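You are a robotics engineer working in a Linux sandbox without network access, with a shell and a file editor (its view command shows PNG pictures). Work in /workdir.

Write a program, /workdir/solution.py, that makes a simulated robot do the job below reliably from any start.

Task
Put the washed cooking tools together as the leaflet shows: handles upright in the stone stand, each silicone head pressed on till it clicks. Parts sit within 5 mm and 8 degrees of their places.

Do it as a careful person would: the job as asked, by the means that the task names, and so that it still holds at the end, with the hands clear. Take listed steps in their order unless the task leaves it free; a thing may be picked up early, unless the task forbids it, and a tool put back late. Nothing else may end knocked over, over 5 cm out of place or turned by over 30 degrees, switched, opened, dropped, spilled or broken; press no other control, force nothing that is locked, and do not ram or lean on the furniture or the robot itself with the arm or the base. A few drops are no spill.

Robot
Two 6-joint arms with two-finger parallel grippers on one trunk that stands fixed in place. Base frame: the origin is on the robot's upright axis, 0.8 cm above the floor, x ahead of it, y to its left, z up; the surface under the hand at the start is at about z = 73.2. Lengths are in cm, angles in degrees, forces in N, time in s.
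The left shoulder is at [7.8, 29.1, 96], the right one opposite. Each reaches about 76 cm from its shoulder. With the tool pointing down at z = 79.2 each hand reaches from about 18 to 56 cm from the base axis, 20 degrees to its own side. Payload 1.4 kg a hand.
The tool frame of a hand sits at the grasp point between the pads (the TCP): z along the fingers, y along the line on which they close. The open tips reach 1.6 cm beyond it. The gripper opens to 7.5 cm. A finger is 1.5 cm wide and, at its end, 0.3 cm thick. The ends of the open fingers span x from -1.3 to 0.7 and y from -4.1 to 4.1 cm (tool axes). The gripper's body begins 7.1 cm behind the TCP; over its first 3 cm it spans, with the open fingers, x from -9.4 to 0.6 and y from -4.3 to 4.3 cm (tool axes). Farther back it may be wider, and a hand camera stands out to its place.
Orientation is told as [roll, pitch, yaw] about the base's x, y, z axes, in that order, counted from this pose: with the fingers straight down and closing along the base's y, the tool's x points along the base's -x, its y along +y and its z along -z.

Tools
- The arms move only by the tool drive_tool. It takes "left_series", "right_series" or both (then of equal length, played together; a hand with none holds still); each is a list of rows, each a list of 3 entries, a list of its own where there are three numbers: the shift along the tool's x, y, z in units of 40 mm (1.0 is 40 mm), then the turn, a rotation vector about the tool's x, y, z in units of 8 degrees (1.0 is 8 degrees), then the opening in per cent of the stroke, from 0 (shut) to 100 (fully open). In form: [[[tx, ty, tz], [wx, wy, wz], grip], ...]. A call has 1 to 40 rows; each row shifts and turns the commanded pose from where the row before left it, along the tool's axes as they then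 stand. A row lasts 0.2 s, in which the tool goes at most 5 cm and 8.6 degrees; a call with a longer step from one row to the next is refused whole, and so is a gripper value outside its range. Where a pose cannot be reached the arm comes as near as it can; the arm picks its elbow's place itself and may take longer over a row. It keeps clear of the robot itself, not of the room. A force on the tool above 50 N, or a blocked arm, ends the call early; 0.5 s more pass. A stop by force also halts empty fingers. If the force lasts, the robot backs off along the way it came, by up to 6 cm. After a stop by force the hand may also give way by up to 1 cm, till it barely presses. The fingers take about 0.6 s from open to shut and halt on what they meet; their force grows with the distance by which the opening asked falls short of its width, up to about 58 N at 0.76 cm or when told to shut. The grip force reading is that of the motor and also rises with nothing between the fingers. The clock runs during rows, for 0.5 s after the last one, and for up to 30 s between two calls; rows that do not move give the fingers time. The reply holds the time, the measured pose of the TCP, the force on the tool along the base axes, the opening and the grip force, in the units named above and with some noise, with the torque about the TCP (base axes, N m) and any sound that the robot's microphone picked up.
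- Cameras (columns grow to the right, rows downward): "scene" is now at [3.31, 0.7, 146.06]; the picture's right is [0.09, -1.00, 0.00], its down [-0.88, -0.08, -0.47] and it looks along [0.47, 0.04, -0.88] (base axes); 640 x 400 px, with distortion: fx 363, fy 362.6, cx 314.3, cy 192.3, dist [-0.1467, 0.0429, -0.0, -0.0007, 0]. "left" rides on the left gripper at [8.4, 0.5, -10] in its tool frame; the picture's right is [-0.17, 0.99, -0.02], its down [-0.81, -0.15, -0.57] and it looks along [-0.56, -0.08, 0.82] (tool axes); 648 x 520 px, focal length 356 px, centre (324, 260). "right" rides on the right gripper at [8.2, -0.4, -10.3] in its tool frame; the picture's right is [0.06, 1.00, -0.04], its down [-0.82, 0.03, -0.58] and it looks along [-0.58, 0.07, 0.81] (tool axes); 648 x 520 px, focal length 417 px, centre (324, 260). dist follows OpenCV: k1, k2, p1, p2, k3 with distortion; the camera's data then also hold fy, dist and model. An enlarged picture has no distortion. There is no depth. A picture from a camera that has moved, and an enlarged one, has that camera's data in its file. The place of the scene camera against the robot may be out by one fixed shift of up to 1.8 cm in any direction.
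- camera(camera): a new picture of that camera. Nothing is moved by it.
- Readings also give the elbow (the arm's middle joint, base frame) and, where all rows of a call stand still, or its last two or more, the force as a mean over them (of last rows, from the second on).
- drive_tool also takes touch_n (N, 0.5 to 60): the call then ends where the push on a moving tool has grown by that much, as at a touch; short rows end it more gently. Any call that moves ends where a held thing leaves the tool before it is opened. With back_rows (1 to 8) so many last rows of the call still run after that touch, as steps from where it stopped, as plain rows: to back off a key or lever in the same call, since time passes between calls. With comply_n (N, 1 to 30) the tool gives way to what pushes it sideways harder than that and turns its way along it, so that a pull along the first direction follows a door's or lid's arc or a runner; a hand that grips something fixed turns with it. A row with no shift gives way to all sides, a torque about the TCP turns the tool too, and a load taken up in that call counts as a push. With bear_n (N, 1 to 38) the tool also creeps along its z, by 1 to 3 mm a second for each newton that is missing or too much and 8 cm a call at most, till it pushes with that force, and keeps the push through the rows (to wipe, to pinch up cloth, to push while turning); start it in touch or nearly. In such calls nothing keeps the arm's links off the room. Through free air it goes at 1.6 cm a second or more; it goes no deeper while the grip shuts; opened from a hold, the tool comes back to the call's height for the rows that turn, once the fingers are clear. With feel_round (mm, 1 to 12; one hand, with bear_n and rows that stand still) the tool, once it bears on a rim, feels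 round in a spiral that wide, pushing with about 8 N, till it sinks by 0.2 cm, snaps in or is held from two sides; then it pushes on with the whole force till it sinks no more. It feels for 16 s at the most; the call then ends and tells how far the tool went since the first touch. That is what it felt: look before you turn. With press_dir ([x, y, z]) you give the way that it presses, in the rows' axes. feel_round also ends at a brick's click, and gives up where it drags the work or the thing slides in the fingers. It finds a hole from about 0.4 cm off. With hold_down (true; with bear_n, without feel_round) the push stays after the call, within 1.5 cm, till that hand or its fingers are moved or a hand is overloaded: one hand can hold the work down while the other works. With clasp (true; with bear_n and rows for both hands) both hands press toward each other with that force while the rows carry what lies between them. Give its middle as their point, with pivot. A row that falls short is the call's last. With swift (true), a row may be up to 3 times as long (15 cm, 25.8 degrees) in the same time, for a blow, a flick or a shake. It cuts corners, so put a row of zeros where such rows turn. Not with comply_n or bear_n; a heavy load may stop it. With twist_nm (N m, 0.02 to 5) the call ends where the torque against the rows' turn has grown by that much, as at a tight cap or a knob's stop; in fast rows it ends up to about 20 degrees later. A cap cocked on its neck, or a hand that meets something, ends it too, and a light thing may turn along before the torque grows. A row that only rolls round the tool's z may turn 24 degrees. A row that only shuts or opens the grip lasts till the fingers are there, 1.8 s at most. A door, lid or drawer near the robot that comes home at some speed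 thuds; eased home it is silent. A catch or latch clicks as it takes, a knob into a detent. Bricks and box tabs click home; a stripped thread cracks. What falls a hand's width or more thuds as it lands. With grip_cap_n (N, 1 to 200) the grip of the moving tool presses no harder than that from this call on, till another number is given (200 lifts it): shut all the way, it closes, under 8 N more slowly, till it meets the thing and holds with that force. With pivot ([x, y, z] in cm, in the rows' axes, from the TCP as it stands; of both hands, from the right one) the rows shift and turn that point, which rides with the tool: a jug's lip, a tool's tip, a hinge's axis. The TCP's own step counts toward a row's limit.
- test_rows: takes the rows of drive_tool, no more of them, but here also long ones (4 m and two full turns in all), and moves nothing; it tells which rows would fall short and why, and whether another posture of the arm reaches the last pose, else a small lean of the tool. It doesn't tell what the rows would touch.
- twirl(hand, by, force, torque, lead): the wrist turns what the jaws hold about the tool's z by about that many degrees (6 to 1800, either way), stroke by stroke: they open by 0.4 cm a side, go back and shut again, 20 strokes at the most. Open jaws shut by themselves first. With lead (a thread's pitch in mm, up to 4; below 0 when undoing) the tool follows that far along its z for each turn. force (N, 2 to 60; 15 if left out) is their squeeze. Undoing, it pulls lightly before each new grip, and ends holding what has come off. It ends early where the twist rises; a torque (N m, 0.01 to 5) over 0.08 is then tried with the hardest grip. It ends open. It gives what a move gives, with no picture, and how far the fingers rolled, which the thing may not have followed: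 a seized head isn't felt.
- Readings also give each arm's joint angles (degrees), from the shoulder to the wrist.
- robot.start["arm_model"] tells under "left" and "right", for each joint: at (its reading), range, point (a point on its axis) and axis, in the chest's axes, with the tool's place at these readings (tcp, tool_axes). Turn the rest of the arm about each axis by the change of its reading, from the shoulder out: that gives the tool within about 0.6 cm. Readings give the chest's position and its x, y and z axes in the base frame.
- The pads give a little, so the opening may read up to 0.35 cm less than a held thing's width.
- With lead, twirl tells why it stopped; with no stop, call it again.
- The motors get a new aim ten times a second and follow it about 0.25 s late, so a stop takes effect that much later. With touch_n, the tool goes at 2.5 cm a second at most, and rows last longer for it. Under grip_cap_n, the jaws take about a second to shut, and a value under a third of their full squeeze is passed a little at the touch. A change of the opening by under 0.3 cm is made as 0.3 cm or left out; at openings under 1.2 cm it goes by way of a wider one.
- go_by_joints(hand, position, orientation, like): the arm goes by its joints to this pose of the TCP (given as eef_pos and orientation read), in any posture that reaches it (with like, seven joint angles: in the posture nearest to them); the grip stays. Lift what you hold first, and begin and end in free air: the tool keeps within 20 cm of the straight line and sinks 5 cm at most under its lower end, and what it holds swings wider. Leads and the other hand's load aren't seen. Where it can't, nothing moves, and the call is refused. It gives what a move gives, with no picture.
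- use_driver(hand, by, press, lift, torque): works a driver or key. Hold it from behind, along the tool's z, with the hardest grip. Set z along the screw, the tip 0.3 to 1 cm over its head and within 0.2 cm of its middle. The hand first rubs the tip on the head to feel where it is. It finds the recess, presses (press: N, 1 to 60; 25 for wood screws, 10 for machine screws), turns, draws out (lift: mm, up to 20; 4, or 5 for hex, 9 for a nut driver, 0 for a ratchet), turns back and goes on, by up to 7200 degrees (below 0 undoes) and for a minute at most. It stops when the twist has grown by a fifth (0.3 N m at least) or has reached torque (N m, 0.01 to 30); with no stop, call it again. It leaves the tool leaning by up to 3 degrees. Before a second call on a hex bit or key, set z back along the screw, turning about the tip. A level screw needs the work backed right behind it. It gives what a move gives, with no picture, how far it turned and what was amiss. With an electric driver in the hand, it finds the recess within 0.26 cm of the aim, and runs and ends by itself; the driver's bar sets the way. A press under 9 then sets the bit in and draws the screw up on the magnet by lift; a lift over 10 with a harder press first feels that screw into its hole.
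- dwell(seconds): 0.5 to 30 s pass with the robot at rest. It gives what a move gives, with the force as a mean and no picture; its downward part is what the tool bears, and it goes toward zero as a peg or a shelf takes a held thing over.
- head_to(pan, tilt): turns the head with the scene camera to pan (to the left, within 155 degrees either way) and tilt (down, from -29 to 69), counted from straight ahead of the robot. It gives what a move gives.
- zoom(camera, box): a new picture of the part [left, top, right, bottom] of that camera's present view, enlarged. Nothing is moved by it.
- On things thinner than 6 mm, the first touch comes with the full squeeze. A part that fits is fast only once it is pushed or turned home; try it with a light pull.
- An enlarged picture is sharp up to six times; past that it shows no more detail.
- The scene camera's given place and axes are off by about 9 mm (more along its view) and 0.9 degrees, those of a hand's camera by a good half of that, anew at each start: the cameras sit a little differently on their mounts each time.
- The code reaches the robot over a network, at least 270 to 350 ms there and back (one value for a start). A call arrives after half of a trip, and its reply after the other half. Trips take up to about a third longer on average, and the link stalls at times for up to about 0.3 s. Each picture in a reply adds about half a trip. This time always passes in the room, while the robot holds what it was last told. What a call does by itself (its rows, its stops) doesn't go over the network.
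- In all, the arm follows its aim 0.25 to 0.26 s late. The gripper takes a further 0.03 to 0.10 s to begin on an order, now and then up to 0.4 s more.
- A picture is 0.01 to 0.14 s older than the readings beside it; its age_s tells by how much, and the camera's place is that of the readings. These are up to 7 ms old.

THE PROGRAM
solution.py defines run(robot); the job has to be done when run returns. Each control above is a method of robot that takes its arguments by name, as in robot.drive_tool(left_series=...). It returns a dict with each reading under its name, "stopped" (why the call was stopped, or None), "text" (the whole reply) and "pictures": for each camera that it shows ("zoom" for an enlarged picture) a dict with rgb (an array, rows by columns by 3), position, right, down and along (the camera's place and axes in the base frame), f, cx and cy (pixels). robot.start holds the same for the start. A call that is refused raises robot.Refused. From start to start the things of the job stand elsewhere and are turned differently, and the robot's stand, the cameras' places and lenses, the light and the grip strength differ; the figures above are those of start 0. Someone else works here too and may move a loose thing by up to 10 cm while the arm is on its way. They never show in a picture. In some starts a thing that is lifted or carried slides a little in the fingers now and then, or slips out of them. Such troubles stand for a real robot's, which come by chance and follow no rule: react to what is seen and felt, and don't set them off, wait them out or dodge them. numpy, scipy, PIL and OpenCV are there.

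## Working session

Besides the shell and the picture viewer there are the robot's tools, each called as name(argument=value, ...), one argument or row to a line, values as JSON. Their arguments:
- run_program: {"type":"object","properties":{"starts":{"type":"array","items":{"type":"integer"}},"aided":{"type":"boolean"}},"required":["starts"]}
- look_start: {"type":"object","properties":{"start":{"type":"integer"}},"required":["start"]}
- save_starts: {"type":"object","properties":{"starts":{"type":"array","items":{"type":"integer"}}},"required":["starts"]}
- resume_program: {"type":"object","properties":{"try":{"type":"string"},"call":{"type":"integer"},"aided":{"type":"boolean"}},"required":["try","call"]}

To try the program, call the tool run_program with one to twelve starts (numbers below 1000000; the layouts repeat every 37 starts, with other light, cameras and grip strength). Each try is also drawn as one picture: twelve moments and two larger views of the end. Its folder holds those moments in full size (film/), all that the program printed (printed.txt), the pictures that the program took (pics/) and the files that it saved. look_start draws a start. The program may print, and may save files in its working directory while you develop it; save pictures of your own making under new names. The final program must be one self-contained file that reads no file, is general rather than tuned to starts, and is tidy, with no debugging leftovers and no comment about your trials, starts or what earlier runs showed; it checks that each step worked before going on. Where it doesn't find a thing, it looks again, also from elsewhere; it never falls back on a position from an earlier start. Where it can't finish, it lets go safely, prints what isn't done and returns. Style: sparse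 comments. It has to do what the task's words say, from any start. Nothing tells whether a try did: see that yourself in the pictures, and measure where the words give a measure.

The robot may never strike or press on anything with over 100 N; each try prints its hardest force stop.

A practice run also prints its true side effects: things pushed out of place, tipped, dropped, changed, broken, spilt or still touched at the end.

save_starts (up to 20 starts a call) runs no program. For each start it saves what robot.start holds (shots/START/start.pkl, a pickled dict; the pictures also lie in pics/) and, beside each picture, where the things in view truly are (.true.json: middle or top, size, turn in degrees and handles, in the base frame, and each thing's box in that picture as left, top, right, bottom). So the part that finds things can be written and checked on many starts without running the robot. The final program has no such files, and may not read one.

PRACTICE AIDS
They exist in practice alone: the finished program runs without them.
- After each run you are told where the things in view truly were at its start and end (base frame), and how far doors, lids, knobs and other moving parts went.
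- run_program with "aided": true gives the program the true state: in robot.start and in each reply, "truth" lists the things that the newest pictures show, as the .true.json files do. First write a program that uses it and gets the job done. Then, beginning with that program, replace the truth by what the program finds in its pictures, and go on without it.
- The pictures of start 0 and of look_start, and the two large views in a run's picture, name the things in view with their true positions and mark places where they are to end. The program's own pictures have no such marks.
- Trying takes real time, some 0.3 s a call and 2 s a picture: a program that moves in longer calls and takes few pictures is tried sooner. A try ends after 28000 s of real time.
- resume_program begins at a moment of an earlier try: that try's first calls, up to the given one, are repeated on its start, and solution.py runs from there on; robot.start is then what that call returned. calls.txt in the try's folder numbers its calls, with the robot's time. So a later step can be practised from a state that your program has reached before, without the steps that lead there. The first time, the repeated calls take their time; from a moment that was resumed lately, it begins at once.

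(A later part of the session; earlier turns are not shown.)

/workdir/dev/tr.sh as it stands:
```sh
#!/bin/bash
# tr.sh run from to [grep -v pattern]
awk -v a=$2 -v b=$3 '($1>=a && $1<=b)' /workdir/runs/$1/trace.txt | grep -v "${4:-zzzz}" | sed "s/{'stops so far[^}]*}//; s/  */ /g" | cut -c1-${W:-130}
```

```bash
cd /workdir && cat src/route.py
```

```text
from find import *

# ---- Choosing grasps and hand-overs ----

BACK_OFF = 6.5
SWAP_COST = 2.0
MOST_STRAIN = 19.5
# Where a part may be held: closing axis, distance from its axis, height from its lower end, cost.
HEAD_HOLDS = [(AHEAD, 0, 0.85, 0.0), (LEFT, 0, 1.2, 0.1), (LEFT, 0, 5.7, 0.5), (LEFT, 0, 6.7, 0.5), (LEFT, 0, 7.7, 0.8)]
BLADE_HOLDS = HEAD_HOLDS + [(LEFT, aside, height, 2.2) for aside in (-1.6, 1.6) for height in (5.7, 8.1)]
HOLDS = {"handle": [(axis, 0, height, 0.0) for axis in (AHEAD, LEFT) for height in (3, 6, 9, 12, 14.6)],
         "pink": BLADE_HOLDS + [(AHEAD, 0, 6.0, 1.6)],
         "green": BLADE_HOLDS,
         "yellow": HEAD_HOLDS + [(AHEAD, 0, 4.7, 0.3), (AHEAD, 0, 6.0, 0.5), (AHEAD, 0, 7.3, 1.1)],
         "blue": HEAD_HOLDS + [(AHEAD, 0, 3.9, 0.2), (AHEAD, 0, 6.4, 0.6), (AHEAD, 0, 7.4, 0.8)]}
# Degrees by which the hand may come askew to a lying part, about its length and about the vertical.
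SKEWS = sorted(itertools.product((0, 8, -8, 17, -17, 28, -28), (0, 15, -15, 28, -28, 40, -40)), key=norm)


def padded(spheres):
    """The gripper with room to spare, more of it away from the fingertips."""
    return spheres + np.outer(np.clip(0.17 - 0.08 * spheres[:, 2], 0, 1), [0, 0, 0, 1])


class Grasp:
    """A tool pose in a part's frame, with the width that it grips and the opening that it needs on entry."""

    def __init__(self, world, name, T, cost=0.0, entry=None):
        self.pose, self.cost, self.entry = T, cost, T if entry is None else entry
        x, y, z = np.moveaxis(apply(inv([self.pose, self.entry]), SHAPES[name].skin * world.scale), -1, 0)
        back, spare = np.interp(-z, -FINGER[:, 0], FINGER[:, 2], right=-9.4), np.array([[0], [0.6]])
        inside = (z < 1.3 + spare) & (x < 0.7 + spare) & (x > back - spare)
        self.width, passing = 2 * (abs(y) * inside).max(1)
        at_pads = 2 * (abs(y) * (np.hypot(x, z - 0.6) < 1.1))[0].max()
        caught = (np.outer([2, -2], y[1]) * inside[1] * (z[1] < 1.25)).max(1).min()
        self.opening, self.back_off = min(STROKE, passing + 1.5), min(BACK_OFF, 3.4 - (z * inside).min())
        self.sound = (self.width < min(at_pads + 0.15, caught / 0.7) and passing < STROKE - 0.8
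                      and not ((z < -5.5) & (x < 2)).any())
        self.open, self.shut = world.gripper("left", self.opening), world.gripper("left", self.width)
        self.swept = carry(T @ shift(np.outer([0, 2.5, 5], -UP)), self.open).reshape(-1, 4)

    def suits(self, other, gap):
        return all(sphere_gap(a.swept[:n], carry(b.pose, b.shut)) > gap
                   for n in (len(self.open), None) for a, b in ((self, other), (other, self)))


def foot(world, name):
    return -UP * SHAPES[name].length / 2 * world.scale


def overlap(world, name):
    return (HOLE_DEPTH if name in HANDLES else TENON) * world.scale


class Router:
    """Finds the cheapest way for a part from where it is to its seat, with up to two hand-overs."""

    def __init__(self, world, name, seat, ease=0.0, tried=()):
        self.world, self.name, self.ease, self.tried = world, name, ease, tried
        self.seats = seat @ pose(turn(UP, [0, 180]))
        ground = apply(world.place(name), SHAPES[name].vertices * world.scale)[:, 2].min() - world.table
        floor = ground if name in HANDLES and not world.holder[name] else min(ground, 0)
        self.boxes = surroundings(world, [name], floor)
        self.body = SHAPES[name].spheres * world.scale
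        self.grasps = [g for g in (Grasp(world, name, T, cost) for T, _, cost in zip(*self.holds())) if g.sound]
        places = RANDOM.uniform((29, -16, world.table + 12), (50, 16, world.table + 38), (5000, 3))
        self.spots = pose(Rotation.random(len(places), RANDOM).as_matrix(), places)
        self.spot_costs = 0.025 * (places[:, 2] - world.table - 12) + 0.06 * (38 - places[:, 0]).clip(0)
        self.ending, self.room, self.onward = map(functools.cache, (self.ending, self.room, self.onward))

    def holds(self, shallow=0.0):
        """Tool poses in the part's frame, the points that they grip, and their costs, which rise with each try."""
        choices = itertools.product(HOLDS[SHAPES[self.name].colour], range(-180, 180, 15), ([1], [-1]))
        axes, asides, heights, costs, leans, flips = map(np.array, zip(*((*hold, *rest) for hold, *rest in choices)))
        ways = turn(axes, leans) @ -UP
        spots = (np.outer(asides, AHEAD) + np.outer(heights, UP)) * self.world.scale + foot(self.world, self.name)
        R = np.stack([np.cross(flips * axes, ways), flips * axes, ways], -1)
        poses = pose(R, spots - R @ [-0.3 + 0.55 * shallow, 0, 0.3 + shallow])
        tries = sum(norm(np.column_stack(apart(poses, T)) / [1.5, 20]) < 1 for T in self.tried)
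        return poses, spots, costs + 2 * tries

    def tightness(self, hand, *legs):
        """Cost of coming near the joints' limits and near things, over legs of tool poses, each with its opening."""
        joints = [self.world.reach(hand, poses) for poses, _ in legs]
        room = min(leeway(q).min() for q in joints) + 3 * self.ease

        def gap(first):
            return min(Space(self.world, hand, self.boxes, padded(self.world.gripper(hand, opening))[first:],
                             alone=True).gap(q).min() for q, (_, opening) in zip(joints, legs))

        if room < 5 or gap(0) < -0.25 * self.ease:
            return np.inf
        return 5 / room + 1.5 / (gap(2 * len(FINGER_SPHERES)) + 0.8)

    def ending(self, hand, grasp):
        return min(self.seating(hand, grasp, seat) for seat in self.seats)

    def seating(self, hand, grasp, seat):
        """Cost of setting the part into its seat with this hand and grasp."""
        T = seat @ grasp.pose
        q = self.world.reach(hand, T)
        if leeway(q) < 0:
            return np.inf
        give = lead(hand, q, (0, 0, 0)) * (self.name in HEADS)
        if leeway(q + (32 - 10 * self.ease) * give) < 0:
            return np.inf
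        down = shift(np.outer(np.linspace(0, overlap(self.world, self.name) + 2.5, 4), UP)) @ T
        away = T @ shift(np.outer(np.linspace(0, grasp.back_off, 4), -UP))
        lever = norm((T[:3, 2] * 20 + T[:3, 0] * 4.4)[:2])
        weakness = ramp(abs(give).max() / MOST_STRAIN, 1 / 26, 1 / 18)
        return (1.5 * grasp.cost + lever / 20 + 3 * weakness + ramp(T[2, 0], -0.2, 0.6)
                + self.tightness(hand, (down, grasp.width), (away, grasp.opening)))

    def room(self, hand, grasp):
        return leeway(self.world.reach(hand, self.spots @ grasp.pose))

    def meeting(self, hand, given, taken):
        """Cost and pose of the part for passing it from this hand to the other."""
        room = np.minimum(self.room(hand, given), self.room(OTHER[hand], taken)) + 3 * self.ease
        costs = self.spot_costs + 10 / room.clip(0.1)
        order = [i for i in np.argsort(costs)[:48] if room[i] > 9]
        for batch in (order[first:first + 8] for first in range(0, len(order), 8)):
            fine, arms = box_gaps(carry(self.spots[batch], self.body), self.boxes).min(1) > 4, []
            for side, grasp in ((hand, given), (OTHER[hand], taken)):
                q = self.world.reach(side, self.spots[batch] @ grasp.pose @ shift([[[0, 0, 0]], [-UP * BACK_OFF]]))
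                arms.append(self.world.spheres(side, q, self.world.gripper(side)[2 * len(FINGER_SPHERES):]))
                fine &= (leeway(q) > 5).all(0) & (Space(self.world, side, self.boxes, self.world.gripper(side),
                                                       alone=True).gap(q) > 3 - self.ease).all(0)
            for a, b in (arms, arms[::-1]):
                fine &= (sphere_gap(a, b[0]) > 2.5).all(0)
            if fine.any():
                return costs[batch[fine.argmax()]], self.spots[batch[fine.argmax()]]
        return np.inf, None

    def onward(self, hand, grasp, swaps):
        """Cost from this grasp on, and the next hand-over (pose of the part, other grasp) if there is one."""
        best = self.ending(hand, grasp), None
        if swaps:
            hopes = [self.ending(OTHER[hand], g) if swaps == 1 else g.cost + SWAP_COST + 3 for g in self.grasps]
            for hope, taken in sorted(zip(hopes, self.grasps), key=lambda entry: entry[0]):
                if SWAP_COST + 0.8 + hope >= best[0]:
                    break
                if grasp.suits(taken, 1.3 - 0.5 * self.ease):
                    cost, spot = self.meeting(hand, grasp, taken)
                    if swaps > 1 and spot is not None:
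                        hope = taken.cost + self.onward(OTHER[hand], taken, 1)[0]
                    if SWAP_COST + cost + hope < best[0]:
                        best = SWAP_COST + cost + hope, (spot, taken)
        return best

    def picks(self, skew):
        """Ways to take the part up: cost, hand, grasp."""
        lying, found = self.world.place(self.name), {}
        askew = pose(turn(lying[2, :3], skew[1]) @ turn(UP, skew[0]))
        for shallow in (0, 0.2, 0.4, 0.55, 0.7, 0.85):
            aligned, spots, costs = self.holds(shallow)
            entries = shift(spots) @ askew @ shift(-spots) @ aligned
            poses = lying @ entries
            for hand in SIDE:
                for n in np.flatnonzero((leeway(self.world.reach(hand, poses)) > 2) & (poses[:, 2, 2] < 0)):
                    grasp = (hand, n) not in found and Grasp(self.world, self.name, aligned[n], costs[n], entries[n])
                    if grasp and grasp.sound:
                        coming = poses[n] @ shift(np.outer([0, 1, 3, BACK_OFF], -UP))
                        lifting = shift(np.outer([0, 3, 6], UP)) @ poses[n]
                        cost = self.tightness(hand, (coming, grasp.opening), (lifting, grasp.width))
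                        if np.isfinite(cost):
                            found[hand, n] = cost + 0.8 * grasp.cost + 2.5 * shallow ** 3, hand, grasp
        return sorted(found.values(), key=lambda pick: pick[0])

    def resting(self, hand, grasp, shun):
        """A tool pose at which the part is as low and flat as can be over a free piece of the table."""
        spots = pose(self.spots[:, :3, :3], self.spots[:, :3, 3] * [1, 3, 0] + [3, 0, self.world.table + 0.4])
        spots[:, 2, 3] -= (spots[:, 2, :3] @ SHAPES[self.name].vertices.T).min(1) * self.world.scale
        spots = spots[leeway(self.world.reach(hand, spots @ grasp.pose)) > 10]
        things = joined(self.world.boxes(self.world.lying()), shun)
        for spot in spots[np.argsort(spots[:, 2, 3] - 3 * abs(spots[:, 2, 1]) + 0.05 * abs(spots[:, 0, 3] - 40))]:
            T = spot @ grasp.pose
            way = np.array([T, shift(UP * 6) @ T, T @ shift(-UP * BACK_OFF)])
            if box_gaps(carry(spot, self.body), things).min() > 5 and self.tightness(hand, (way, grasp.opening)) < 9:
                return T
        raise Trouble(f"no room to lay {self.name} down")

    def raking(self):
        """Hand, tool pose on the part and stroke that swing one of its ends toward free room."""
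        world, shape, options = self.world, SHAPES[self.name], []
        lying, things = world.place(self.name), world.boxes(name for name in world.lying() if name != self.name)
        for z, side in itertools.product(np.array([-1, 1]) * (shape.length / 2 - 1), (-1, 1)):
            way, end = side * unit(np.cross(UP, lying[:3, 2])), apply(lying, UP * z * world.scale)
            tip = end + way * ((ring(z, *shape.section(z)) @ lying[:3, :3].T @ way).min() * world.scale - 0.2)
            stop = end + 5 * way
            worth = min(box_gaps(np.append(stop, 0)[None], things)[0], 6) - 0.2 * abs(stop[0] - 42)
            upright = np.column_stack([np.cross(UP, way), way, -UP])
            for hand, lean, tilt, flip in itertools.product(SIDE, (10, 22, 34), range(-45, 46, 15), (0, 180)):
                T = pose(upright @ turn(AHEAD, lean) @ turn(LEFT, tilt) @ turn(UP, flip), tip) @ shift(-UP * 1.2)
                path = np.array([T @ shift(-UP * BACK_OFF), T, shift(5 * way) @ T])
                if leeway(world.reach(hand, path)).min() > 3:
                    options.append((self.tightness(hand, (path, 0)) + lean / 30 - worth, hand, inv(lying) @ T, 5 * way))
        cost, *best = min(options, key=lambda option: option[0], default=[np.inf])
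        if lying[2, 2] > 0.7 or not np.isfinite(cost):
            raise Trouble(f"{self.name} is out of reach")
        return best

    def first_grasp(self):
        """Cost, hand and grasp with which the cheapest route begins."""
        for skew in SKEWS if self.world.place(self.name)[2, 2] < 0.7 else SKEWS[:1]:
            picks = self.picks(skew)
            for swaps in (1, 2):
                routes = []
                for cost, hand, grasp in picks:
                    rest = self.onward(hand, grasp, swaps if len(routes) < 12 // swaps ** 2 else 0)[0]
                    routes += [(cost + rest + norm(skew) / 20, hand, grasp)] * bool(np.isfinite(rest))
                if routes:
                    return min(routes, key=lambda route: route[0])
        return None
```

```bash
cd /workdir && for s in 60 77 62 78; do echo == $s; grep -n "TROUBLE\|PRESS\|TAKE\|snap" runs/026_start$s/trace.txt | sed "s/{'stops so far[^}]*}//; s/  */ /g" | grep -v "handle" | cut -c1-150; done; cat dev/p3.py; ls runs/026_start80
```

```text
== 60
454: 340 583 TAKE right pink w6.0/45d
518: 382 631 PRESS pink
527: 391 642 . r 1 [57.3 -3.3 95.4] lag [-0.13 0.11 0.98 3.16 0.48 -0.04] F [0.6, -0.2, 5.5] g 5.25 {'heard': 'snap'} 
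557: 407 667 TAKE left green t6.7/45d
615: 445 712 PRESS green
625: 455 724 . l 1 [51.9 1.2 96.3] lag [-0.12 0.84 0.18 5.32 0.51 0.06] F [-3.4, 2.1, 6.4] g 0.57 {'heard': 'snap'} 
650: 469 748 TAKE right yellow w1.1/105d
673: 487 772 TAKE left yellow t5.7/30d
738: 534 830 PRESS yellow
752: 548 846 . l 1 [46.8 5.6 95.2] lag [ 0.07 1.25 -0.16 4.79 0.34 0.11] F [-0.1, 0.4, 9.4] g 0.93 {'heard': 'snap'} 
776: 560 866 TAKE right blue w0.6/90u
802: 581 896 TAKE left blue t5.7/30d
865: 629 956 PRESS blue
887: 651 980 . l 1 [41.1 10.5 94.6] lag [ 0.2 1.62 0.56 7.95 1.83 -0.1 ] F [-0.8, -0.5, 19.5] g 1.17 {'heard': 'snap'} 
904: 660 996 TAKE right pink w6.0/60d
920: 672 1012 PRESS pink
944: 688 1032 TROUBLE pink is not home yet
969: 695 1043 TAKE right pink w6.0/45d
985: 707 1060 PRESS pink
1009: 723 1079 TROUBLE pink is not home yet
1034: 730 1090 TAKE right pink w0.8/90d
1050: 742 1107 PRESS pink
1073: 757 1126 TROUBLE pink is not home yet
1098: 764 1137 TAKE right pink w0.8/90d
1113: 775 1154 PRESS pink
1141: 794 1183 TAKE left green t7.7/30d
1159: 809 1202 PRESS green
== 77
478: 357 585 TAKE right pink t5.7/30u
498: 376 617 TAKE left pink w0.9/90d
558: 419 677 PRESS pink
573: 434 696 . l 1 [53.3 12.9 91.5] lag [-0.03 0.9 0.76 10.11 0.23 0.01] F [0.3, -0.5, 15.0] g 2.52 {'heard': 'snap'} 
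596: 445 719 TAKE left green t5.7/30d
654: 486 777 PRESS green
678: 510 806 . l 1 [47.1 9.4 97. ] lag [-0.22 1.03 1.27 2.99 -4.16 0.59] F [-1.6, 0.6, 18.9] g 0.68 {'heard': 'snap'} 
702: 521 826 TAKE right yellow w4.5/75u
728: 542 856 TAKE left yellow t7.7/45d
800: 593 932 PRESS yellow
822: 615 959 . l 1 [40.5 5.9 98.7] lag [-0.29 1.56 0.3 4.61 -7.89 0.02] F [0.3, 0.7, 19.0] g 0.6 {'heard': 'snap'} 
842: 625 983 TAKE right blue w0.9/60u
914: 672 1044 PRESS blue
950: 701 1080 TROUBLE blue is not home yet
975: 709 1100 TAKE left blue w3.9/45d
1000: 725 1122 PRESS blue
1018: 743 1144 . l 1 [33.7 3.8 94.6] lag [ 0.09 1.51 0.82 11.97 3.46 0.11] F [-0.4, -1.8, 21.8] g 3.72 {'heard': 'snap'} 
1038: 751 1154 TROUBLE blue is not home yet
1060: 758 1169 TAKE left blue w3.9/30d
1075: 769 1185 PRESS blue
== 62
502: 372 614 TAKE right pink t5.7/45d
564: 412 667 PRESS pink
585: 433 692 . r 1 [46.8 -0.6 94.4] lag [0.11 1.59 0.82 8.42 6.71 0.02] F [-1.0, -0.2, 19.7] g 0.8 {'heard': 'snap'} 
609: 443 712 TAKE right green to8.1/45d
690: 501 788 PRESS green
725: 529 823 TROUBLE green is not home yet
752: 536 838 TAKE right green w0.9/90d
777: 552 864 PRESS green
794: 569 885 . r 1 [47.8 6.9 89.3] lag [ 0.05 1.78 0.79 16.22 1.28 0.03] F [0.8, 1.8, 23.6] g 2.36 {'heard': 'snap'} 
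819: 582 913 TAKE right yellow w1.1/90d
885: 624 968 PRESS yellow
904: 643 992 . r 1 [48.4 13.5 89.6] lag [ 0.09 1.46 1.22 13.13 0.92 0.32] F [0.0, -0.2, 21.0] g 2.39 {'heard': 'snap'} 
929: 655 1019 TAKE right blue w1.1/90d
996: 699 1084 PRESS blue
1015: 718 1107 . r 1 [48.7 20. 89.7] lag [ 0.08 1.98 0.79 13.85 -0.23 0.18] F [-0.4, -0.4, 22.1] g 2.36 {'heard': 'snap'} 
1074: 738 1144 TAKE right green w0.8/90d
1090: 750 1166 PRESS green
== 78
447: 345 538 TAKE right pink w6.0/60d
507: 386 590 PRESS pink
527: 406 615 . r 1 [57. 1.8 96.6] lag [ 0.09 1.54 1.32 15.41 2.74 0.18] F [-1.7, -0.3, 19.4] g 5.9 {'heard': 'snap'} 
550: 417 636 TAKE right green to8.1/60d
569: 435 660 TAKE left green to8.1/45d
657: 496 744 PRESS green
694: 526 780 TROUBLE green is not home yet
718: 534 796 TAKE left green t5.7/30d
746: 553 821 PRESS green
761: 568 838 . l 1 [50.5 7.5 98.2] lag [0.03 1.57 0.77 8.42 0.66 0.1 ] F [-0.9, 0.5, 17.1] g 0.73 {'heard': 'snap'} 
784: 580 860 TAKE right yellow w0.7/75u
809: 600 887 TAKE left yellow t5.7/30d
873: 648 948 PRESS yellow
895: 670 972 . l 1 [44.4 11.5 98. ] lag [0.11 1.5 0.59 8.01 0.49 0.2 ] F [0.2, 0.0, 19.0] g 0.96 {'heard': 'snap'} 
915: 680 991 TAKE right blue w4.3/60d
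993: 733 1055 PRESS blue
1014: 754 1081 . r 1 [38.3 13.8 94.2] lag [-0.19 2.01 1.1 18.37 -0.68 0.22] F [0.3, -0.3, 22.8] g 4.26 {'heard': 'snap'} 
import glob,re,sys
import numpy as np
for f in sorted(sum([glob.glob('runs/%s*/trace.txt'%a) for a in sys.argv[1:]],[])):
    o=[];F=None;lg=False
    for l in open(f):
        if "'snap'" in l: F=float(re.search(r'F \[.*?, .*?, (.*?)\]',l).group(1))
        if 'LET_GO' in l and 'handle' not in l: lg=True
        if lg and 'MISS' in l:
            lg=False;m=re.search(r'MISS (\w+) \[(.*?)\]',l);o.append('%s %s %.2f'%(m.group(1)[0],F,float(m.group(2).split()[2])));F=None
    print(f[5:-10],' | '.join(o))
calls.txt
film
film.png
fits
log.pkl
pics
printed.txt
solution.py
trace.txt
```

```bash
cd /workdir && cat src/kin.py; cat dev/wrap.py; cat dev/snap.sh; cat solution.py
```

```text
"""Stands four handles in the stone stand and presses a silicone head onto each, as the leaflet shows.

Things are found by fitting their outlines to the pictures, and the same fits calibrate the arms and cameras.
Each part is picked up, handed over if need be, lined up under the other hand's camera, pressed home and measured.
"""
import contextlib
import copy
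import functools
import itertools
import re

import cv2
import numpy as np
from scipy.linalg import block_diag
from scipy.spatial.transform import Rotation

# ---- Geometry and the arms' kinematics (cm, degrees) ----

SIDE = {"left": 1.0, "right": -1.0}
OTHER = {"left": "right", "right": "left"}
AHEAD, LEFT, UP = np.eye(3)
DOWN = np.diag([-1.0, 1.0, -1.0])
LIMITS = np.array([[-148, 173], [-88, 118], [14, 175], [-88, 88], [2, 178], [-118, 118]], float)
STIFFNESS = np.array([6.0, 6.0, 6.0, 0.21, 0.21, 0.21])
STROKE = 7.5


def norm(v):
    return np.linalg.norm(v, axis=-1)


def unit(v):
    return np.asarray(v, float) / np.maximum(norm(v), 1e-9)[..., None]


def dot(a, b):
    return (a * b).sum(-1)


def turn(axis, degrees):
    return Rotation.from_rotvec(unit(axis) * np.radians(degrees)[..., None]).as_matrix()


def rotvec(R):
    return Rotation.from_matrix(R[..., :3, :3]).as_rotvec()


def pose(R=np.eye(3), p=(0, 0, 0)):
    T = np.zeros(np.broadcast_shapes(np.shape(R)[:-2], np.shape(p)[:-1]) + (4, 4))
    T[..., :3, :3], T[..., :3, 3], T[..., 3, 3] = R, p, 1.0
    return T


def shift(p):
    return pose(p=p)


def nudge(d):
    return pose(Rotation.from_rotvec(d[3:6]).as_matrix(), d[:3])


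def inv(T):
    return np.linalg.inv(T)


def apply(T, points):
    origin = T[:3, 3] if T.ndim == 2 else T[..., None, :3, 3]
    return np.asarray(points, float) @ np.swapaxes(T[..., :3, :3], -1, -2) + origin


def adjoint(T):
    R = T[:3, :3]
    return np.block([[R, np.cross(T[:3, 3], R.T).T], [np.zeros((3, 3)), R]])


def apart(A, B):
    """Distance and angle between two poses."""
    D = inv(A) @ B
    return norm(D[..., :3, 3]), np.degrees(norm(rotvec(D)))


def between(A, B, shares):
    D, shares = inv(A) @ B, np.asarray(shares)[:, None]
    return A @ pose(Rotation.from_rotvec(rotvec(D) * shares).as_matrix(), D[:3, 3] * shares)


def spread(cm, degrees, frame=np.eye(4)):
    """Covariance of a pose, from deviations along and about the axes of a frame given relative to it."""
    A = adjoint(frame) * np.r_[np.ones(3) * cm, np.ones(3) * np.radians(degrees)]
    return A @ A.T


def links(hand, q):
    """Points along the arm (foot, shoulder, elbow, bend, wrist, ball, motor), the joint axes and the tool pose."""
    s, a = SIDE[hand], np.moveaxis(np.radians(q), -1, 0)[..., None]
    out = np.cos(a[0]) * AHEAD - s * np.sin(a[0]) * LEFT
    side = np.cos(a[0]) * LEFT + s * np.sin(a[0]) * AHEAD

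    def leaning(angle):
        return np.sin(angle) * out + np.cos(angle) * UP

    foot = np.array([6.0, 30.0 * s, 96.0]) + 0 * out
    shoulder = foot + 2.0 * out
    elbow = shoulder + 26.4 * leaning(a[1])
    bend = elbow + 6.0 * leaning(a[1] + a[2] - np.pi / 2)
    wrist = bend + 24.5 * leaning(a[1] + a[2])
    d, u = leaning(a[1] + a[2] + a[3]), leaning(a[1] + a[2] + a[3] - np.pi / 2)
    ball = wrist + 7.4 * d
    c, r = s * (a[4] - np.pi / 2), -s * a[5]
    z, y = np.cos(c) * d + np.sin(c) * side, np.cos(c) * side - np.sin(c) * d
    x, y = np.sin(r) * y - np.cos(r) * u, np.sin(r) * u + np.cos(r) * y
    return (np.stack([foot, shoulder, elbow, bend, wrist, ball, ball + 6.0 * u], -2),
            np.stack([0 * out - s * UP, side, side, side, s * u, -s * z], -2),
            pose(np.stack([x, y, z], -1), ball + 16.63 * z + 4.4 * x))


def fk(hand, q):
    return links(hand, q)[2]


def leeway(q):
    return np.minimum(q - LIMITS[:, 0], LIMITS[:, 1] - q).min(-1)


def ik(hand, T):
    """Joint angles for tool poses; out of reach, they lie beyond the limits."""
    s, x, z = SIDE[hand], T[..., :3, 0], T[..., :3, 2]
    ball = T[..., :3, 3] - 16.63 * z - 4.4 * x - np.array([6.0, 30.0 * s, 96.0])
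    out = unit(ball * [1, 1, 0])
    side = np.cross(UP, out)
    c, b = np.arcsin(np.clip(dot(z, side), -1, 1)), np.arctan2(-z[..., 2], dot(z, out))
    u = np.sin(b)[..., None] * out + np.cos(b)[..., None] * UP
    r = np.arctan2(dot(x, np.cross(u, z)), -dot(x, u))
    far, high, fore = dot(ball, out) - 2.0 - 7.4 * np.cos(b), ball[..., 2] + 7.4 * np.sin(b), np.hypot(24.5, 6.0)
    bend = np.arccos(np.clip((far ** 2 + high ** 2 - 26.4 ** 2 - fore ** 2) / (2 * 26.4 * fore), -1, 1))
    q2 = np.arctan2(far, high) - np.arctan2(fore * np.sin(bend), 26.4 + fore * np.cos(bend))
    q1, q3 = -s * np.arctan2(out[..., 1], out[..., 0]), bend + np.arctan2(6.0, 24.5)
    return np.degrees(np.stack([q1, q2, q3, b - q2 - q3 + np.pi / 2, np.pi / 2 + s * c, -s * r], -1))


def jacobian(hand, q, point=(0, 0, 0)):
    """Shift (cm) and turn (rad) of a point that rides on the tool, for a degree of each joint."""
    points, axes, _ = links(hand, q)
    return np.radians(np.hstack([np.cross(axes, point - points[[0, 1, 2, 4, 5, 5]]), axes])).T


def weight_torques(hand, q):
    points, axes, T = links(hand, q)
    centres = np.array([(points[1] + points[2]) / 2, (points[3] + points[4]) / 2, points[5], points[5] + 6 * T[:3, 2]])
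    carried = np.array([[1, 1, 1, 1], [1, 1, 1, 1], [0, 1, 1, 1], [0, 0, 1, 1], [0, 0, 0, 1], [0, 0, 0, 1]])
    weights = carried * [0.144, 0.096, 0.046, 0.098]
    levers = weights @ centres - weights.sum(1)[:, None] * points[[0, 1, 2, 4, 5, 5]]
    return dot(axes, np.cross(UP, levers))


def lead(hand, q, point):
    """How far the aims of the soft joints must be ahead for each newton that a point of the tool pushes down."""
    return -np.degrees(jacobian(hand, q, apply(fk(hand, q), point))[2]) / 100 / STIFFNESS


def read_pose(reply, hand):
    R = Rotation.from_euler("xyz", reply[hand + "_orientation"], degrees=True).as_matrix()
    return pose(R @ DOWN, reply[hand + "_eef_pos"])
"""Dev wrapper: logs every call, traces the job, draws the fits."""
import sys,time,traceback,os
sys.path[:0]=['/workdir/src','/workdir/dev']
import numpy as np,cv2
import job,find,world as W,rig as RG
from job import *
from harness import Logged,End
from dbg import draw,mont
from mock1 import desc
def go(robot,out='.',replay=None,upto=None,pics=False,state=None):
    R=Logged(robot,replay,upto);f=open(out+'/trace.txt','w');J=job.Job(R);w=J.world;t0=time.time()
    if state:
        import pickle
        old,J.hole,J.rig.aim,J.grasp=pickle.load(open('/workdir/view/st_%s.pkl'%state,'rb'))
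        for c in w.cast: w.cast[c][:]=old.cast[c]
        old.cast=w.cast;w.__dict__.update(old.__dict__);J.rig.reply=robot.start;J.steps=J.row=HEADS;J.first_places=w.boxes(w.lying())
        J.clicked={n for n in HEADS if w.holder.get(n) in HANDLES};J.rig.grip={h:0 if w.held(h) else 7.5 for h in SIDE};J.rig.look('scene')
    def log(*a): print('%4d %5.0f'%(R.n,R.time),*a,file=f,flush=True)
    F0=Fit.__init__;A0=Fit.accept
    def init(fit,world,views,name,*a):
        F0(fit,world,views,name,*a)
        if world is not w: return
        log('   fit',name,' '.join('%s%d:%.2f'%(s.view.camera[0],len(s.points),q) for s,q in zip(fit.sights,fit.qualities)),'S%.0f'%fit.surprise)
        if pics and fit.sights:
            os.makedirs(out+'/fits',exist_ok=True);cv2.imwrite(out+'/fits/%04d_%s.jpg'%(R.n,name.replace(' ','')),mont([draw(v,fit.sights,'%d %s'%(R.n,v.camera)) for v in views],min(3,len(views)),560))
    def init2(fit,world,views,name,*a): fit.name=name;init(fit,world,views,name,*a)
    def accept(fit):
        A0(fit)
        if fit.world is w and w.holder.get(fit.name) not in (None,*SIDE):
            h=fit.name if fit.name in HANDLES else w.holder[fit.name];log('   LEAN',h,np.degrees(w.value[h][:2,2]).round(1),'z %.2f'%J.offset(h)[2])
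        if fit.world is w and fit.name in ('stand','board'): log('   AT',fit.name,w.value[fit.name][:3,3],'%.1f'%np.degrees(np.arctan2(*w.value[fit.name][1::-1,0])))
    Fit.__init__=init2;Fit.accept=accept
    T0=Trouble.__init__
    Trouble.__init__=lambda s,m:(T0(s,m),log('TROUBLE',m))[0]
    def traced(cls,n):
        g=getattr(cls,n)
        def h(s,*a,**k):
            if n=='take':
                log('TAKE',a[0],a[1],desc(w,a[1],a[2]));r=g(s,*a,**k);log('GRIP width %.2f read %.2f force %.0f'%(a[2].width,w.opening[a[0]],s.rig.reply[a[0]+'_gripper_force']));return r
            if n=='check_hold':
                r=g(s,*a,**k);D=w.value[a[0]]@J.grasp.pose;log('  HOLD',D[:3,3],np.degrees(rotvec(D)).round(1));return r
            log(n.upper(),*[x for x in a if isinstance(x,(str,list,tuple))]);return g(s,*a,**k)
        setattr(cls,n,h)
    for n in ('pick','take','pass_on','enter','put_down','press','let_go','stand_up','grip_again','withdraw','survey','find_parts','find_stand','search_hand','watch','check_hold','catch_up'):
        traced(job.Job if hasattr(job.Job,n) else Scout,n)
    d0=RG.Rig.drive;known=set(R.start)
    def drive(s,hand,joints,**o):
        gp=Space(w,hand,surroundings(w)).gap(np.array(joints)) if len(joints)>9 and 'stand' in w.holder else None
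        try: return d0(s,hand,joints,**o)
        finally:
            r=s.reply;ex={k:v for k,v in r.items() if k not in known and 'allow a turn' not in k and k!='truth' and 'mean' not in k}
            log('      .',hand[0],len(joints),np.round(r[hand+'_eef_pos'],1),'lag',s.aim[hand]-w.joints[hand],'F',r[hand+'_contact_force'],'g',r[hand+'_gripper_width'],'' if gp is None else 'GAP %.1f %.1f@%d %.1f'%(gp[0],gp.min(),gp.argmin(),gp[-1]),ex or '',r['stopped'] or '')
    RG.Rig.drive=drive
    if 'truth' in R.start:
        g=np.random.default_rng(int(abs(R.start['left_eef_pos'][0])*100+abs(R.start['right_eef_pos'][1])*1e4));drops=[0];lean=[0]
        def faulty(s,hand,joints,**o):
            n=w.held(hand)
            if n and sys._getframe(2).f_code.co_name=='travel' and len(joints)>6 and drops[0]<(2 if n in HANDLES else 5) and g.random()<.3:
                drops[0]+=1;drive(s,hand,joints[:g.integers(2,len(joints))],**o);log('INJECT drop',n,w.place(n)[:3,3]);print('drop',n,w.place(n)[:3,3].round())
                s.fingers(hand,min(7.5,w.opening[hand]+3.5));s.fingers(hand,s.grip[hand]);s.fingers(hand,0);raise Trouble('dropped')
            return drive(s,hand,joints,**o)
        RG.Rig.drive=faulty;su=job.Job.stand_up
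        def stand_up(s,name):
            su(s,name)
            if name in HEADS and not lean[0] and g.random()<.4:
                lean[0]=1;h=w.holder[name];log('INJECT lean',name);print('lean',name);butt=apply(w.place('stand'),(SHAPES['stand'].holes[s.hole[name]]-UP*HOLE_DEPTH)*w.scale)
                s.rig.glide(h,nudge(np.r_[butt,w.place('stand')[:3,0]*g.choice([-.065,.065])])@shift(-butt)@w.place(h))
        job.Job.stand_up=stand_up
    def note(s,name):
        D=inv(s.seat(name))@w.place(name);D=D@pose(turn(UP,180*(D[0,0]<0)));log('  MISS',name,s.offset(name),np.degrees(rotvec(D)).round(1),'doubt %.3f'%norm(w.doubt(name,s.base(name),apply(w.place(name),foot(w,name)))))
    job.Job.note=note
    try: J.work();J.finish()
    except End as e: log('END',e)
    except Exception: log(traceback.format_exc());print(traceback.format_exc()[-300:])
    print('calls',R.n,'pics',R.pics,'robot',R.time,'real',round(time.time()-t0),'cpu',round(time.process_time()))
    return J
if __name__=='__main__':
    d=sys.argv[1];os.makedirs('/workdir/view/rp',exist_ok=True);os.system('rm -rf /workdir/view/rp/fits')
    J=go(None,'/workdir/view/rp',f'/workdir/runs/{d}/log.pkl',int(sys.argv[2]) if len(sys.argv)>2 else None,True)
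#!/bin/bash
# freeze src+dev for the next run, so that edits do not disturb it and replays stay possible
d=/workdir/old/v$1; rm -rf $d; mkdir -p $d; cp /workdir/src/*.py $d/
for f in wrap harness dbg mock1 mont; do sed "s#'/workdir/src','/workdir/dev'#'$d'#" /workdir/dev/$f.py > $d/$f.py; done
printf "import sys;sys.path[:0]=['$d']\nimport wrap\ndef run(robot): wrap.go(robot,pics=True)\n" > /workdir/solution.py
import sys;sys.path[:0]=['/workdir/old/v026']
import wrap
def run(robot): wrap.go(robot,pics=True)
```

```bash
cd /workdir && W=130 sh dev/tr.sh 026_start60 382 400 "fit \|HOLD"; W=130 sh dev/tr.sh 026_start60 655 690 "fit \|HOLD"; grep "LEAN handle\|MISS pink\|STAND_UP\|TAKE" runs/026_start60/trace.txt | awk '$1>690' | sed 's/  */ /g' | tr '\n' ';' | cut -c1-3500
```

```text
 382 631 AT stand [49.9 3.71 77.3 ] -41.2
 382 631 LEAN handle 2 [0.1 0.2] z 0.03
 382 631 MISS pink [-0.04 0.01 1.9 ] [0.1 0.2 1.2] doubt 0.033
 382 631 PRESS pink
 383 633 . r 1 [57.6 -3.2 97.2] lag [ 0.11 -0.21 0.23 0.3 0.15 0.06] F [-3.4, -1.1, -0.7] g 5.25 
 384 634 . r 1 [57.4 -3.2 97. ] lag [ 0.09 -0.1 0.34 0.53 0.31 0.07] F [-7.2, -2.8, -2.1] g 5.25 
 385 636 . r 1 [57.4 -3.2 96.6] lag [ 0.04 -0.64 1.36 -0.03 0.16 0.04] F [-7.8, -3.3, -2.3] g 5.25 
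 386 637 . r 2 [57.6 -3.2 96.5] lag [ 0.13 -0.67 1.44 0.86 0.26 -0.03] F [7.1, 3.6, 6.1] g 5.25 
 387 638 . r 1 [57.4 -3.1 96.4] lag [ 0.05 -0.27 0.97 1.83 0.34 0.04] F [5.9, 2.9, 6.1] g 5.25 
 388 639 . r 1 [57.3 -3.2 96.2] lag [ 0.06 -0.2 1.34 1.7 0.5 0.04] F [-0.1, -0.6, 2.9] g 5.25 
 389 640 . r 1 [57.3 -3.2 96. ] lag [ 0.01 -0.1 1.12 2.42 0.49 -0.03] F [1.8, 1.1, 3.9] g 5.25 
 390 641 . r 1 [57.2 -3.1 95.6] lag [-0.18 0. 0.91 2.92 0.49 0.03] F [3.4, 0.9, 5.6] g 5.25 
 391 642 . r 1 [57.3 -3.3 95.4] lag [-0.13 0.11 0.98 3.16 0.48 -0.04] F [0.6, -0.2, 5.5] g 5.25 {'heard': 'snap'} 
 392 643 . r 1 [57.5 -3.2 95.3] lag [-0.16 0.19 0.96 4.22 0.4 -0.06] F [5.6, 3.1, 9.5] g 5.25 
 393 644 . r 1 [57.4 -3.3 95.3] lag [-0.01 0.07 1.58 4.37 0.65 0.06] F [-3.7, -1.9, 6.8] g 5.25 
 394 645 . r 1 [57.4 -3.2 95.2] lag [-0. 0.1 1.84 4.92 0.74 0.07] F [-1.8, -1.3, 8.1] g 5.25 
 395 646 . r 1 [57.3 -3.2 95.1] lag [0.05 0.71 0.87 6.48 1.14 0.15] F [1.9, 1.0, 13.9] g 5.25 
 396 648 . r 6 [57.7 -2.9 95.5] lag [-0.07 -0.31 0.87 -0.1 0.2 -0.2 ] F [3.4, 1.9, 4.1] g 5.25 
 397 649 . r 2 [57.7 -2.8 95.6] lag [-0.04 -0.16 0.35 -0.2 0.05 0. ] F [-6.1, -2.1, -1.4] g 5.25 
 397 649 STAND_UP pink
 398 650 . r 3 [57.6 -3. 95.6] lag [-0.05 -0.77 1.51 -0.99 -0.27 0.13] F [5.1, 1.7, 4.0] g 5.25 
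 398 650 LET_GO pink
 399 652 . r 2 [57.7 -3. 95.6] lag [-0.05 -0.79 1.61 -1.06 -0.27 0.13] F [-1.6, -0.4, -0.5] g 6.96 
 400 654 . r 7 [55.2 -6. 99.1] lag [-0.14 -0.26 -0.18 0.59 -0.38 -0.42] F [8.1, 2.7, 1.7] g 6.96 
 657 986 AT stand [49.85 3.7 77.28] -41.1
 657 986 LEAN handle 3 [0.2 0.5] z 0.02
 657 986 LEAN handle 3 [0.2 0.4] z 0.01
 657 986 MISS blue [ 0. -0. -0.04] [-0.1 -0.1 -0.1] doubt 0.035
 657 986 GRIP_AGAIN pink
 658 991 . l 11 [ 31. 42.1 100. ] lag [ 0.41 0.18 -0.22 0.18 0.6 0.76] F [2.9, 2.7, 2.2] g 2.85 GAP 2.4 2.4@0 5.9 
 659 995 . r 15 [ 31.3 -41.7 100. ] lag [-0.66 0.06 -0.08 0.4 0.18 -0.44] F [2.8, -1.3, 1.5] g 7.47 GAP 6.4 6.1@14 6.1 
 660 996 . r 2 [ 31.3 -41.7 100. ] lag [-0.74 -0.13 0.14 0.09 -0.01 -0.6 ] F [-2.2, 1.4, -1.6] g 6.87 
 660 996 TAKE right pink w6.0/60d
 661 1000 . r 14 [52.7 -8.6 97.4] lag [ 0.19 0.08 -0.41 0.16 -0.05 -0.09] F [-0.8, -0.5, 0.7] g 6.87 GAP 6.2 4.2@13 4.2 
 662 1000 LEAN handle 2 [ 0.2 -2.4] z 0.03
 663 1001 . r 2 [53. -8.4 97.9] lag [-0. -0.14 -0.06 0.08 -0.06 -0.26] F [0.6, 0.0, 0.6] g 6.87 
 664 1003 . r 6 [55.1 -5.7 96. ] lag [ 0.01 0.04 -0.38 0.02 0.28 0.38] F [-5.2, -2.1, -0.9] g 6.87 
 665 1003 LEAN handle 2 [ 0. -2.3] z 0.03
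 666 1005 . r 2 [55.5 -5.3 95.7] lag [ 0.07 -0.11 0.08 -0.12 0.36 0.33] F [-4.5, -1.8, 0.4] g 6.87 
 667 1006 . r 2 [55.9 -4.8 95.5] lag [ 0.05 -0.11 0.17 -0.29 0.45 0.52] F [-5.5, -1.7, -0.5] g 6.87 
 668 1008 . r 2 [56.3 -4.4 95.3] lag [ 0.06 -0.14 0.27 -0.41 0.42 0.58] F [-3.1, -1.9, 0.3] g 6.87 
 669 1009 . r 2 [56.6 -4. 95. ] lag [ 0.12 -0.06 0.17 -0.54 0.3 0.7 ] F [-4.6, -1.7, 0.3] g 6.87 
 670 1010 . r 1 [56.8 -4. 95.1] lag [ 0.19 -0.14 0.26 -0.36 0.4 0.49] F [-4.9, -1.8, -0.5] g 6.87 
 671 1011 . r 2 [56.7 -3.9 95.1] lag [ 0.07 -0.11 0.14 -0.22 0.2 0.41] F [-3.7, -2.1, 0.6] g 5.79 
 672 1012 . r 2 [56.8 -3.9 95.2] lag [ 0.1 -0.16 0.3 -0.33 0.23 0.42] F [-0.3, -0.9, 0.3] g 5.25 
 672 1012 GRIP width 5.40 read 5.25 force 51
 672 1012 PRESS pink
 673 1014 . r 2 [56.8 -3.9 95.1] lag [ 0.12 -0.11 0.32 1.15 0.41 0.25] F [-3.7, -1.6, 0.8] g 5.25 
 674 1015 . r 2 [56.8 -4. 95.1] lag [ 0.11 -0.06 0.47 2.48 0.33 0.13] F [5.4, 2.0, 4.1] g 5.25 
 675 1016 . r 2 [56.6 -3.9 95. ] lag [0.05 0.27 0.09 4.05 0.49 0.07] F [4.6, 1.4, 4.3] g 5.25 
 676 1017 . r 2 [56.6 -4. 94.9] lag [0.07 0.41 0.17 5.04 0.49 0. ] F [-2.9, -1.3, 4.8] g 5.25 
 677 1018 . r 2 [56.6 -4. 94.8] lag [0.04 0.35 0.66 5.67 0.71 0.1 ] F [-1.2, -1.1, 8.3] g 5.25 
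 678 1020 . r 2 [56.7 -4. 94.8] lag [0.13 0.31 1.24 6.22 0.92 0.25] F [-0.1, 0.7, 9.5] g 5.25 
 679 1021 . r 2 [56.6 -4. 94.6] lag [0.03 0.5 0.83 7.91 0.97 0.1 ] F [-2.2, -1.3, 9.4] g 5.25 
 680 1022 . r 2 [56.4 -4. 94.6] lag [0. 0.78 0.8 8.75 1.18 0.19] F [-2.5, -1.8, 10.2] g 5.25 
 681 1023 . r 2 [56.6 -4.1 94.5] lag [0.09 0.73 1.25 9.42 1.44 0.16] F [-3.1, -1.7, 12.7] g 5.25 
 682 1025 . r 2 [56.5 -4. 94.4] lag [ 0. 0.95 1.09 10.79 1.59 0.07] F [-2.5, -1.7, 13.5] g 5.25 
 683 1027 . r 9 [57. -3.6 95.1] lag [-0.1 -0.24 0.55 0.47 0.13 -0.21] F [0.0, -0.3, 2.9] g 5.25 
 683 1027 STAND_UP pink
 684 1029 . r 3 [57.2 -3.3 95.2] lag [ 0.08 0.12 -0.3 0.53 0.13 -0.31] F [-4.9, -2.1, 0.1] g 5.25 
 684 1029 LET_GO pink
 685 1030 . r 2 [57.2 -3.3 95.2] lag [ 0.16 0.07 -0.11 0.34 0.3 -0.3 ] F [0.3, 0.7, 0.3] g 6.96 
 686 1032 . r 6 [54.7 -6.5 97.3] lag [-0.07 -0.47 0.05 0.78 -0.44 -0.41] F [5.0, 2.0, -0.7] g 6.96 
 688 1032 AT stand [49.91 3.68 77.28] -41.1
 688 1032 LEAN handle 2 [ 0.4 -2.4] z 0.04
 688 1032 LEAN handle 2 [ 0.3 -2.5] z 0.04
 688 1032 MISS pink [-0. 0. -0.04] [ 0.3 -0. -0.3] doubt 0.035
 688 1032 TROUBLE pink is not home yet
 688 1032 WITHDRAW
 689 1036 . r 7 [ 51.4 -10.4 100. ] lag [-0.17 -0.46 0.23 0.51 -0.46 -0.39] F [5.1, 1.6, 1.1] g 6.96 
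 689 1036 CATCH_UP
 693 1036 LEAN handle 1 [0. 0.2] z -0.00; 693 1036 LEAN handle 2 [ 0.3 -2.6] z 0.04; 693 1036 LEAN handle 3 [0.2 0.4] z 0.02; 693 1036 LEAN handle 4 [-1.2 1.5] z -0.04; 693 1036 LEAN handle 2 [ 0.3 -2.5] z 0.04; 693 1036 LEAN handle 4 [-2.7 0.8] z -0.04; 693 1036 LEAN handle 1 [0.1 0.1] z -0.00; 693 1036 LEAN handle 3 [0.1 0.2] z 0.02; 695 1043 TAKE right pink w6.0/45d; 697 1047 LEAN handle 2 [ 0.3 -2.4] z 0.04; 700 1051 LEAN handle 2 [ 0.1 -2.3] z 0.04; 718 1073 STAND_UP pink; 723 1079 LEAN handle 2 [ 0.2 -2.4] z 0.04; 723 1079 LEAN handle 2 [ 0.2 -2.4] z 0.04; 723 1079 MISS pink [ 0. -0. -0.02] [-0.1 -0.1 -0.1] doubt 0.035; 728 1082 LEAN handle 1 [0. 0.2] z -0.00; 728 1082 LEAN handle 2 [ 0.3 -2.5] z 0.04; 728 1082 LEAN handle 3 [0.1 0.3] z 0.02; 728 1082 LEAN handle 4 [-2.6 0.7] z -0.04; 728 1082 LEAN handle 2 [ 0.2 -2.4] z 0.04; 728 1082 LEAN handle 4 [-2.8 0.8] z -0.04; 728 1082 LEAN handle 1 [0. 0.2] z -0.00; 728 1082 LEAN handle 3 [0.1 0.3] z 0.02; 730 1090 TAKE right pink w0.8/90d; 732 1094 LEAN handle 2 [ 0.4 -2.3] z 0.04; 735 1098 LEAN handle 2 [ 0.2 -2.3] z 0.04; 752 1121 STAND_UP pink; 757 1126 LEAN handle 2 [ 3.2 -0.1] z 0.05; 757 1126 LEAN handle 2 [ 3.3 -0.1] z 0.04; 757 1126 MISS pink [ 0. -0. -0.] [-0.1 -0.1 -0.4] doubt 0.035; 762 1129 LEAN handle 1 [0. 0.1] z 0.00; 762 1129 LEAN handle 2 [ 3.3 -0. ] z 0.04; 762 1129 LEAN handle 3 [0.1 0.3] z 0.03; 762 1129 LEAN handle 4 [-2.6 0.7] z -0.03; 762 1129 LEAN handle 2 [ 3.3 -0. ] z 0.04; 762 1129 LEAN handle 4 [-2.7 0.8] z -0.03; 762 1129 LEAN handle 1 [0.1 0.2] z 0.00; 762 1129 LEAN handle 3 [0.1 0.3] z 0.03; 764 1137 TAKE right pink w0.8/90d; 766 1142 LEAN handle 2 [3.4 0.1] z 0.03; 768 1144 LEAN handle 2 [3.3 0.1] z 0.03; 787 1170 STAND_UP pink; 792 1175 LEAN handle 2 [0.8 0.6] z 0.05; 792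 1175 LEAN handle 2 [0.4 0.3] z 0.04; 792 1175 MISS pink [ 0. -0. -0.11] [ 0.1 -0.2 -0.3] doubt 0.035; 794 1183 TAKE left green t7.7/30d; 797 1188 LEAN handle 4 [-2.7 0.6] z -0.03; 800 1191 LEAN handle 4 [-2.8 0.6] z -0.03; 816 1210 STAND_UP green; 821 1217 LEAN handle 4 [-1.2 -0.8] z -0.03; 821 1217 LEAN handle 4 [0.4 0.5] z -0.02; 826 1222 LEAN handle 1 [0.1 0.2] z 0.00; 826 1222 LEAN handle 2 [0.3 0.4] z 0.04; 826 1222 LEAN handle 3 [0.2 0.3] z 0.03; 826 1222 LEAN handle 4 [0.4 0.5] z -0.02; 826 1222 LEAN handle 2 [0.2 0.3] z 0.04; 826 1222 LEAN handle 4 [0.5 0.6] z -0.02; 826 1222 LEAN handle 1 [0. 0.1] z 0.01; 826 1222 LEAN handle 3 [0.1 0.2] z 0.03;
```

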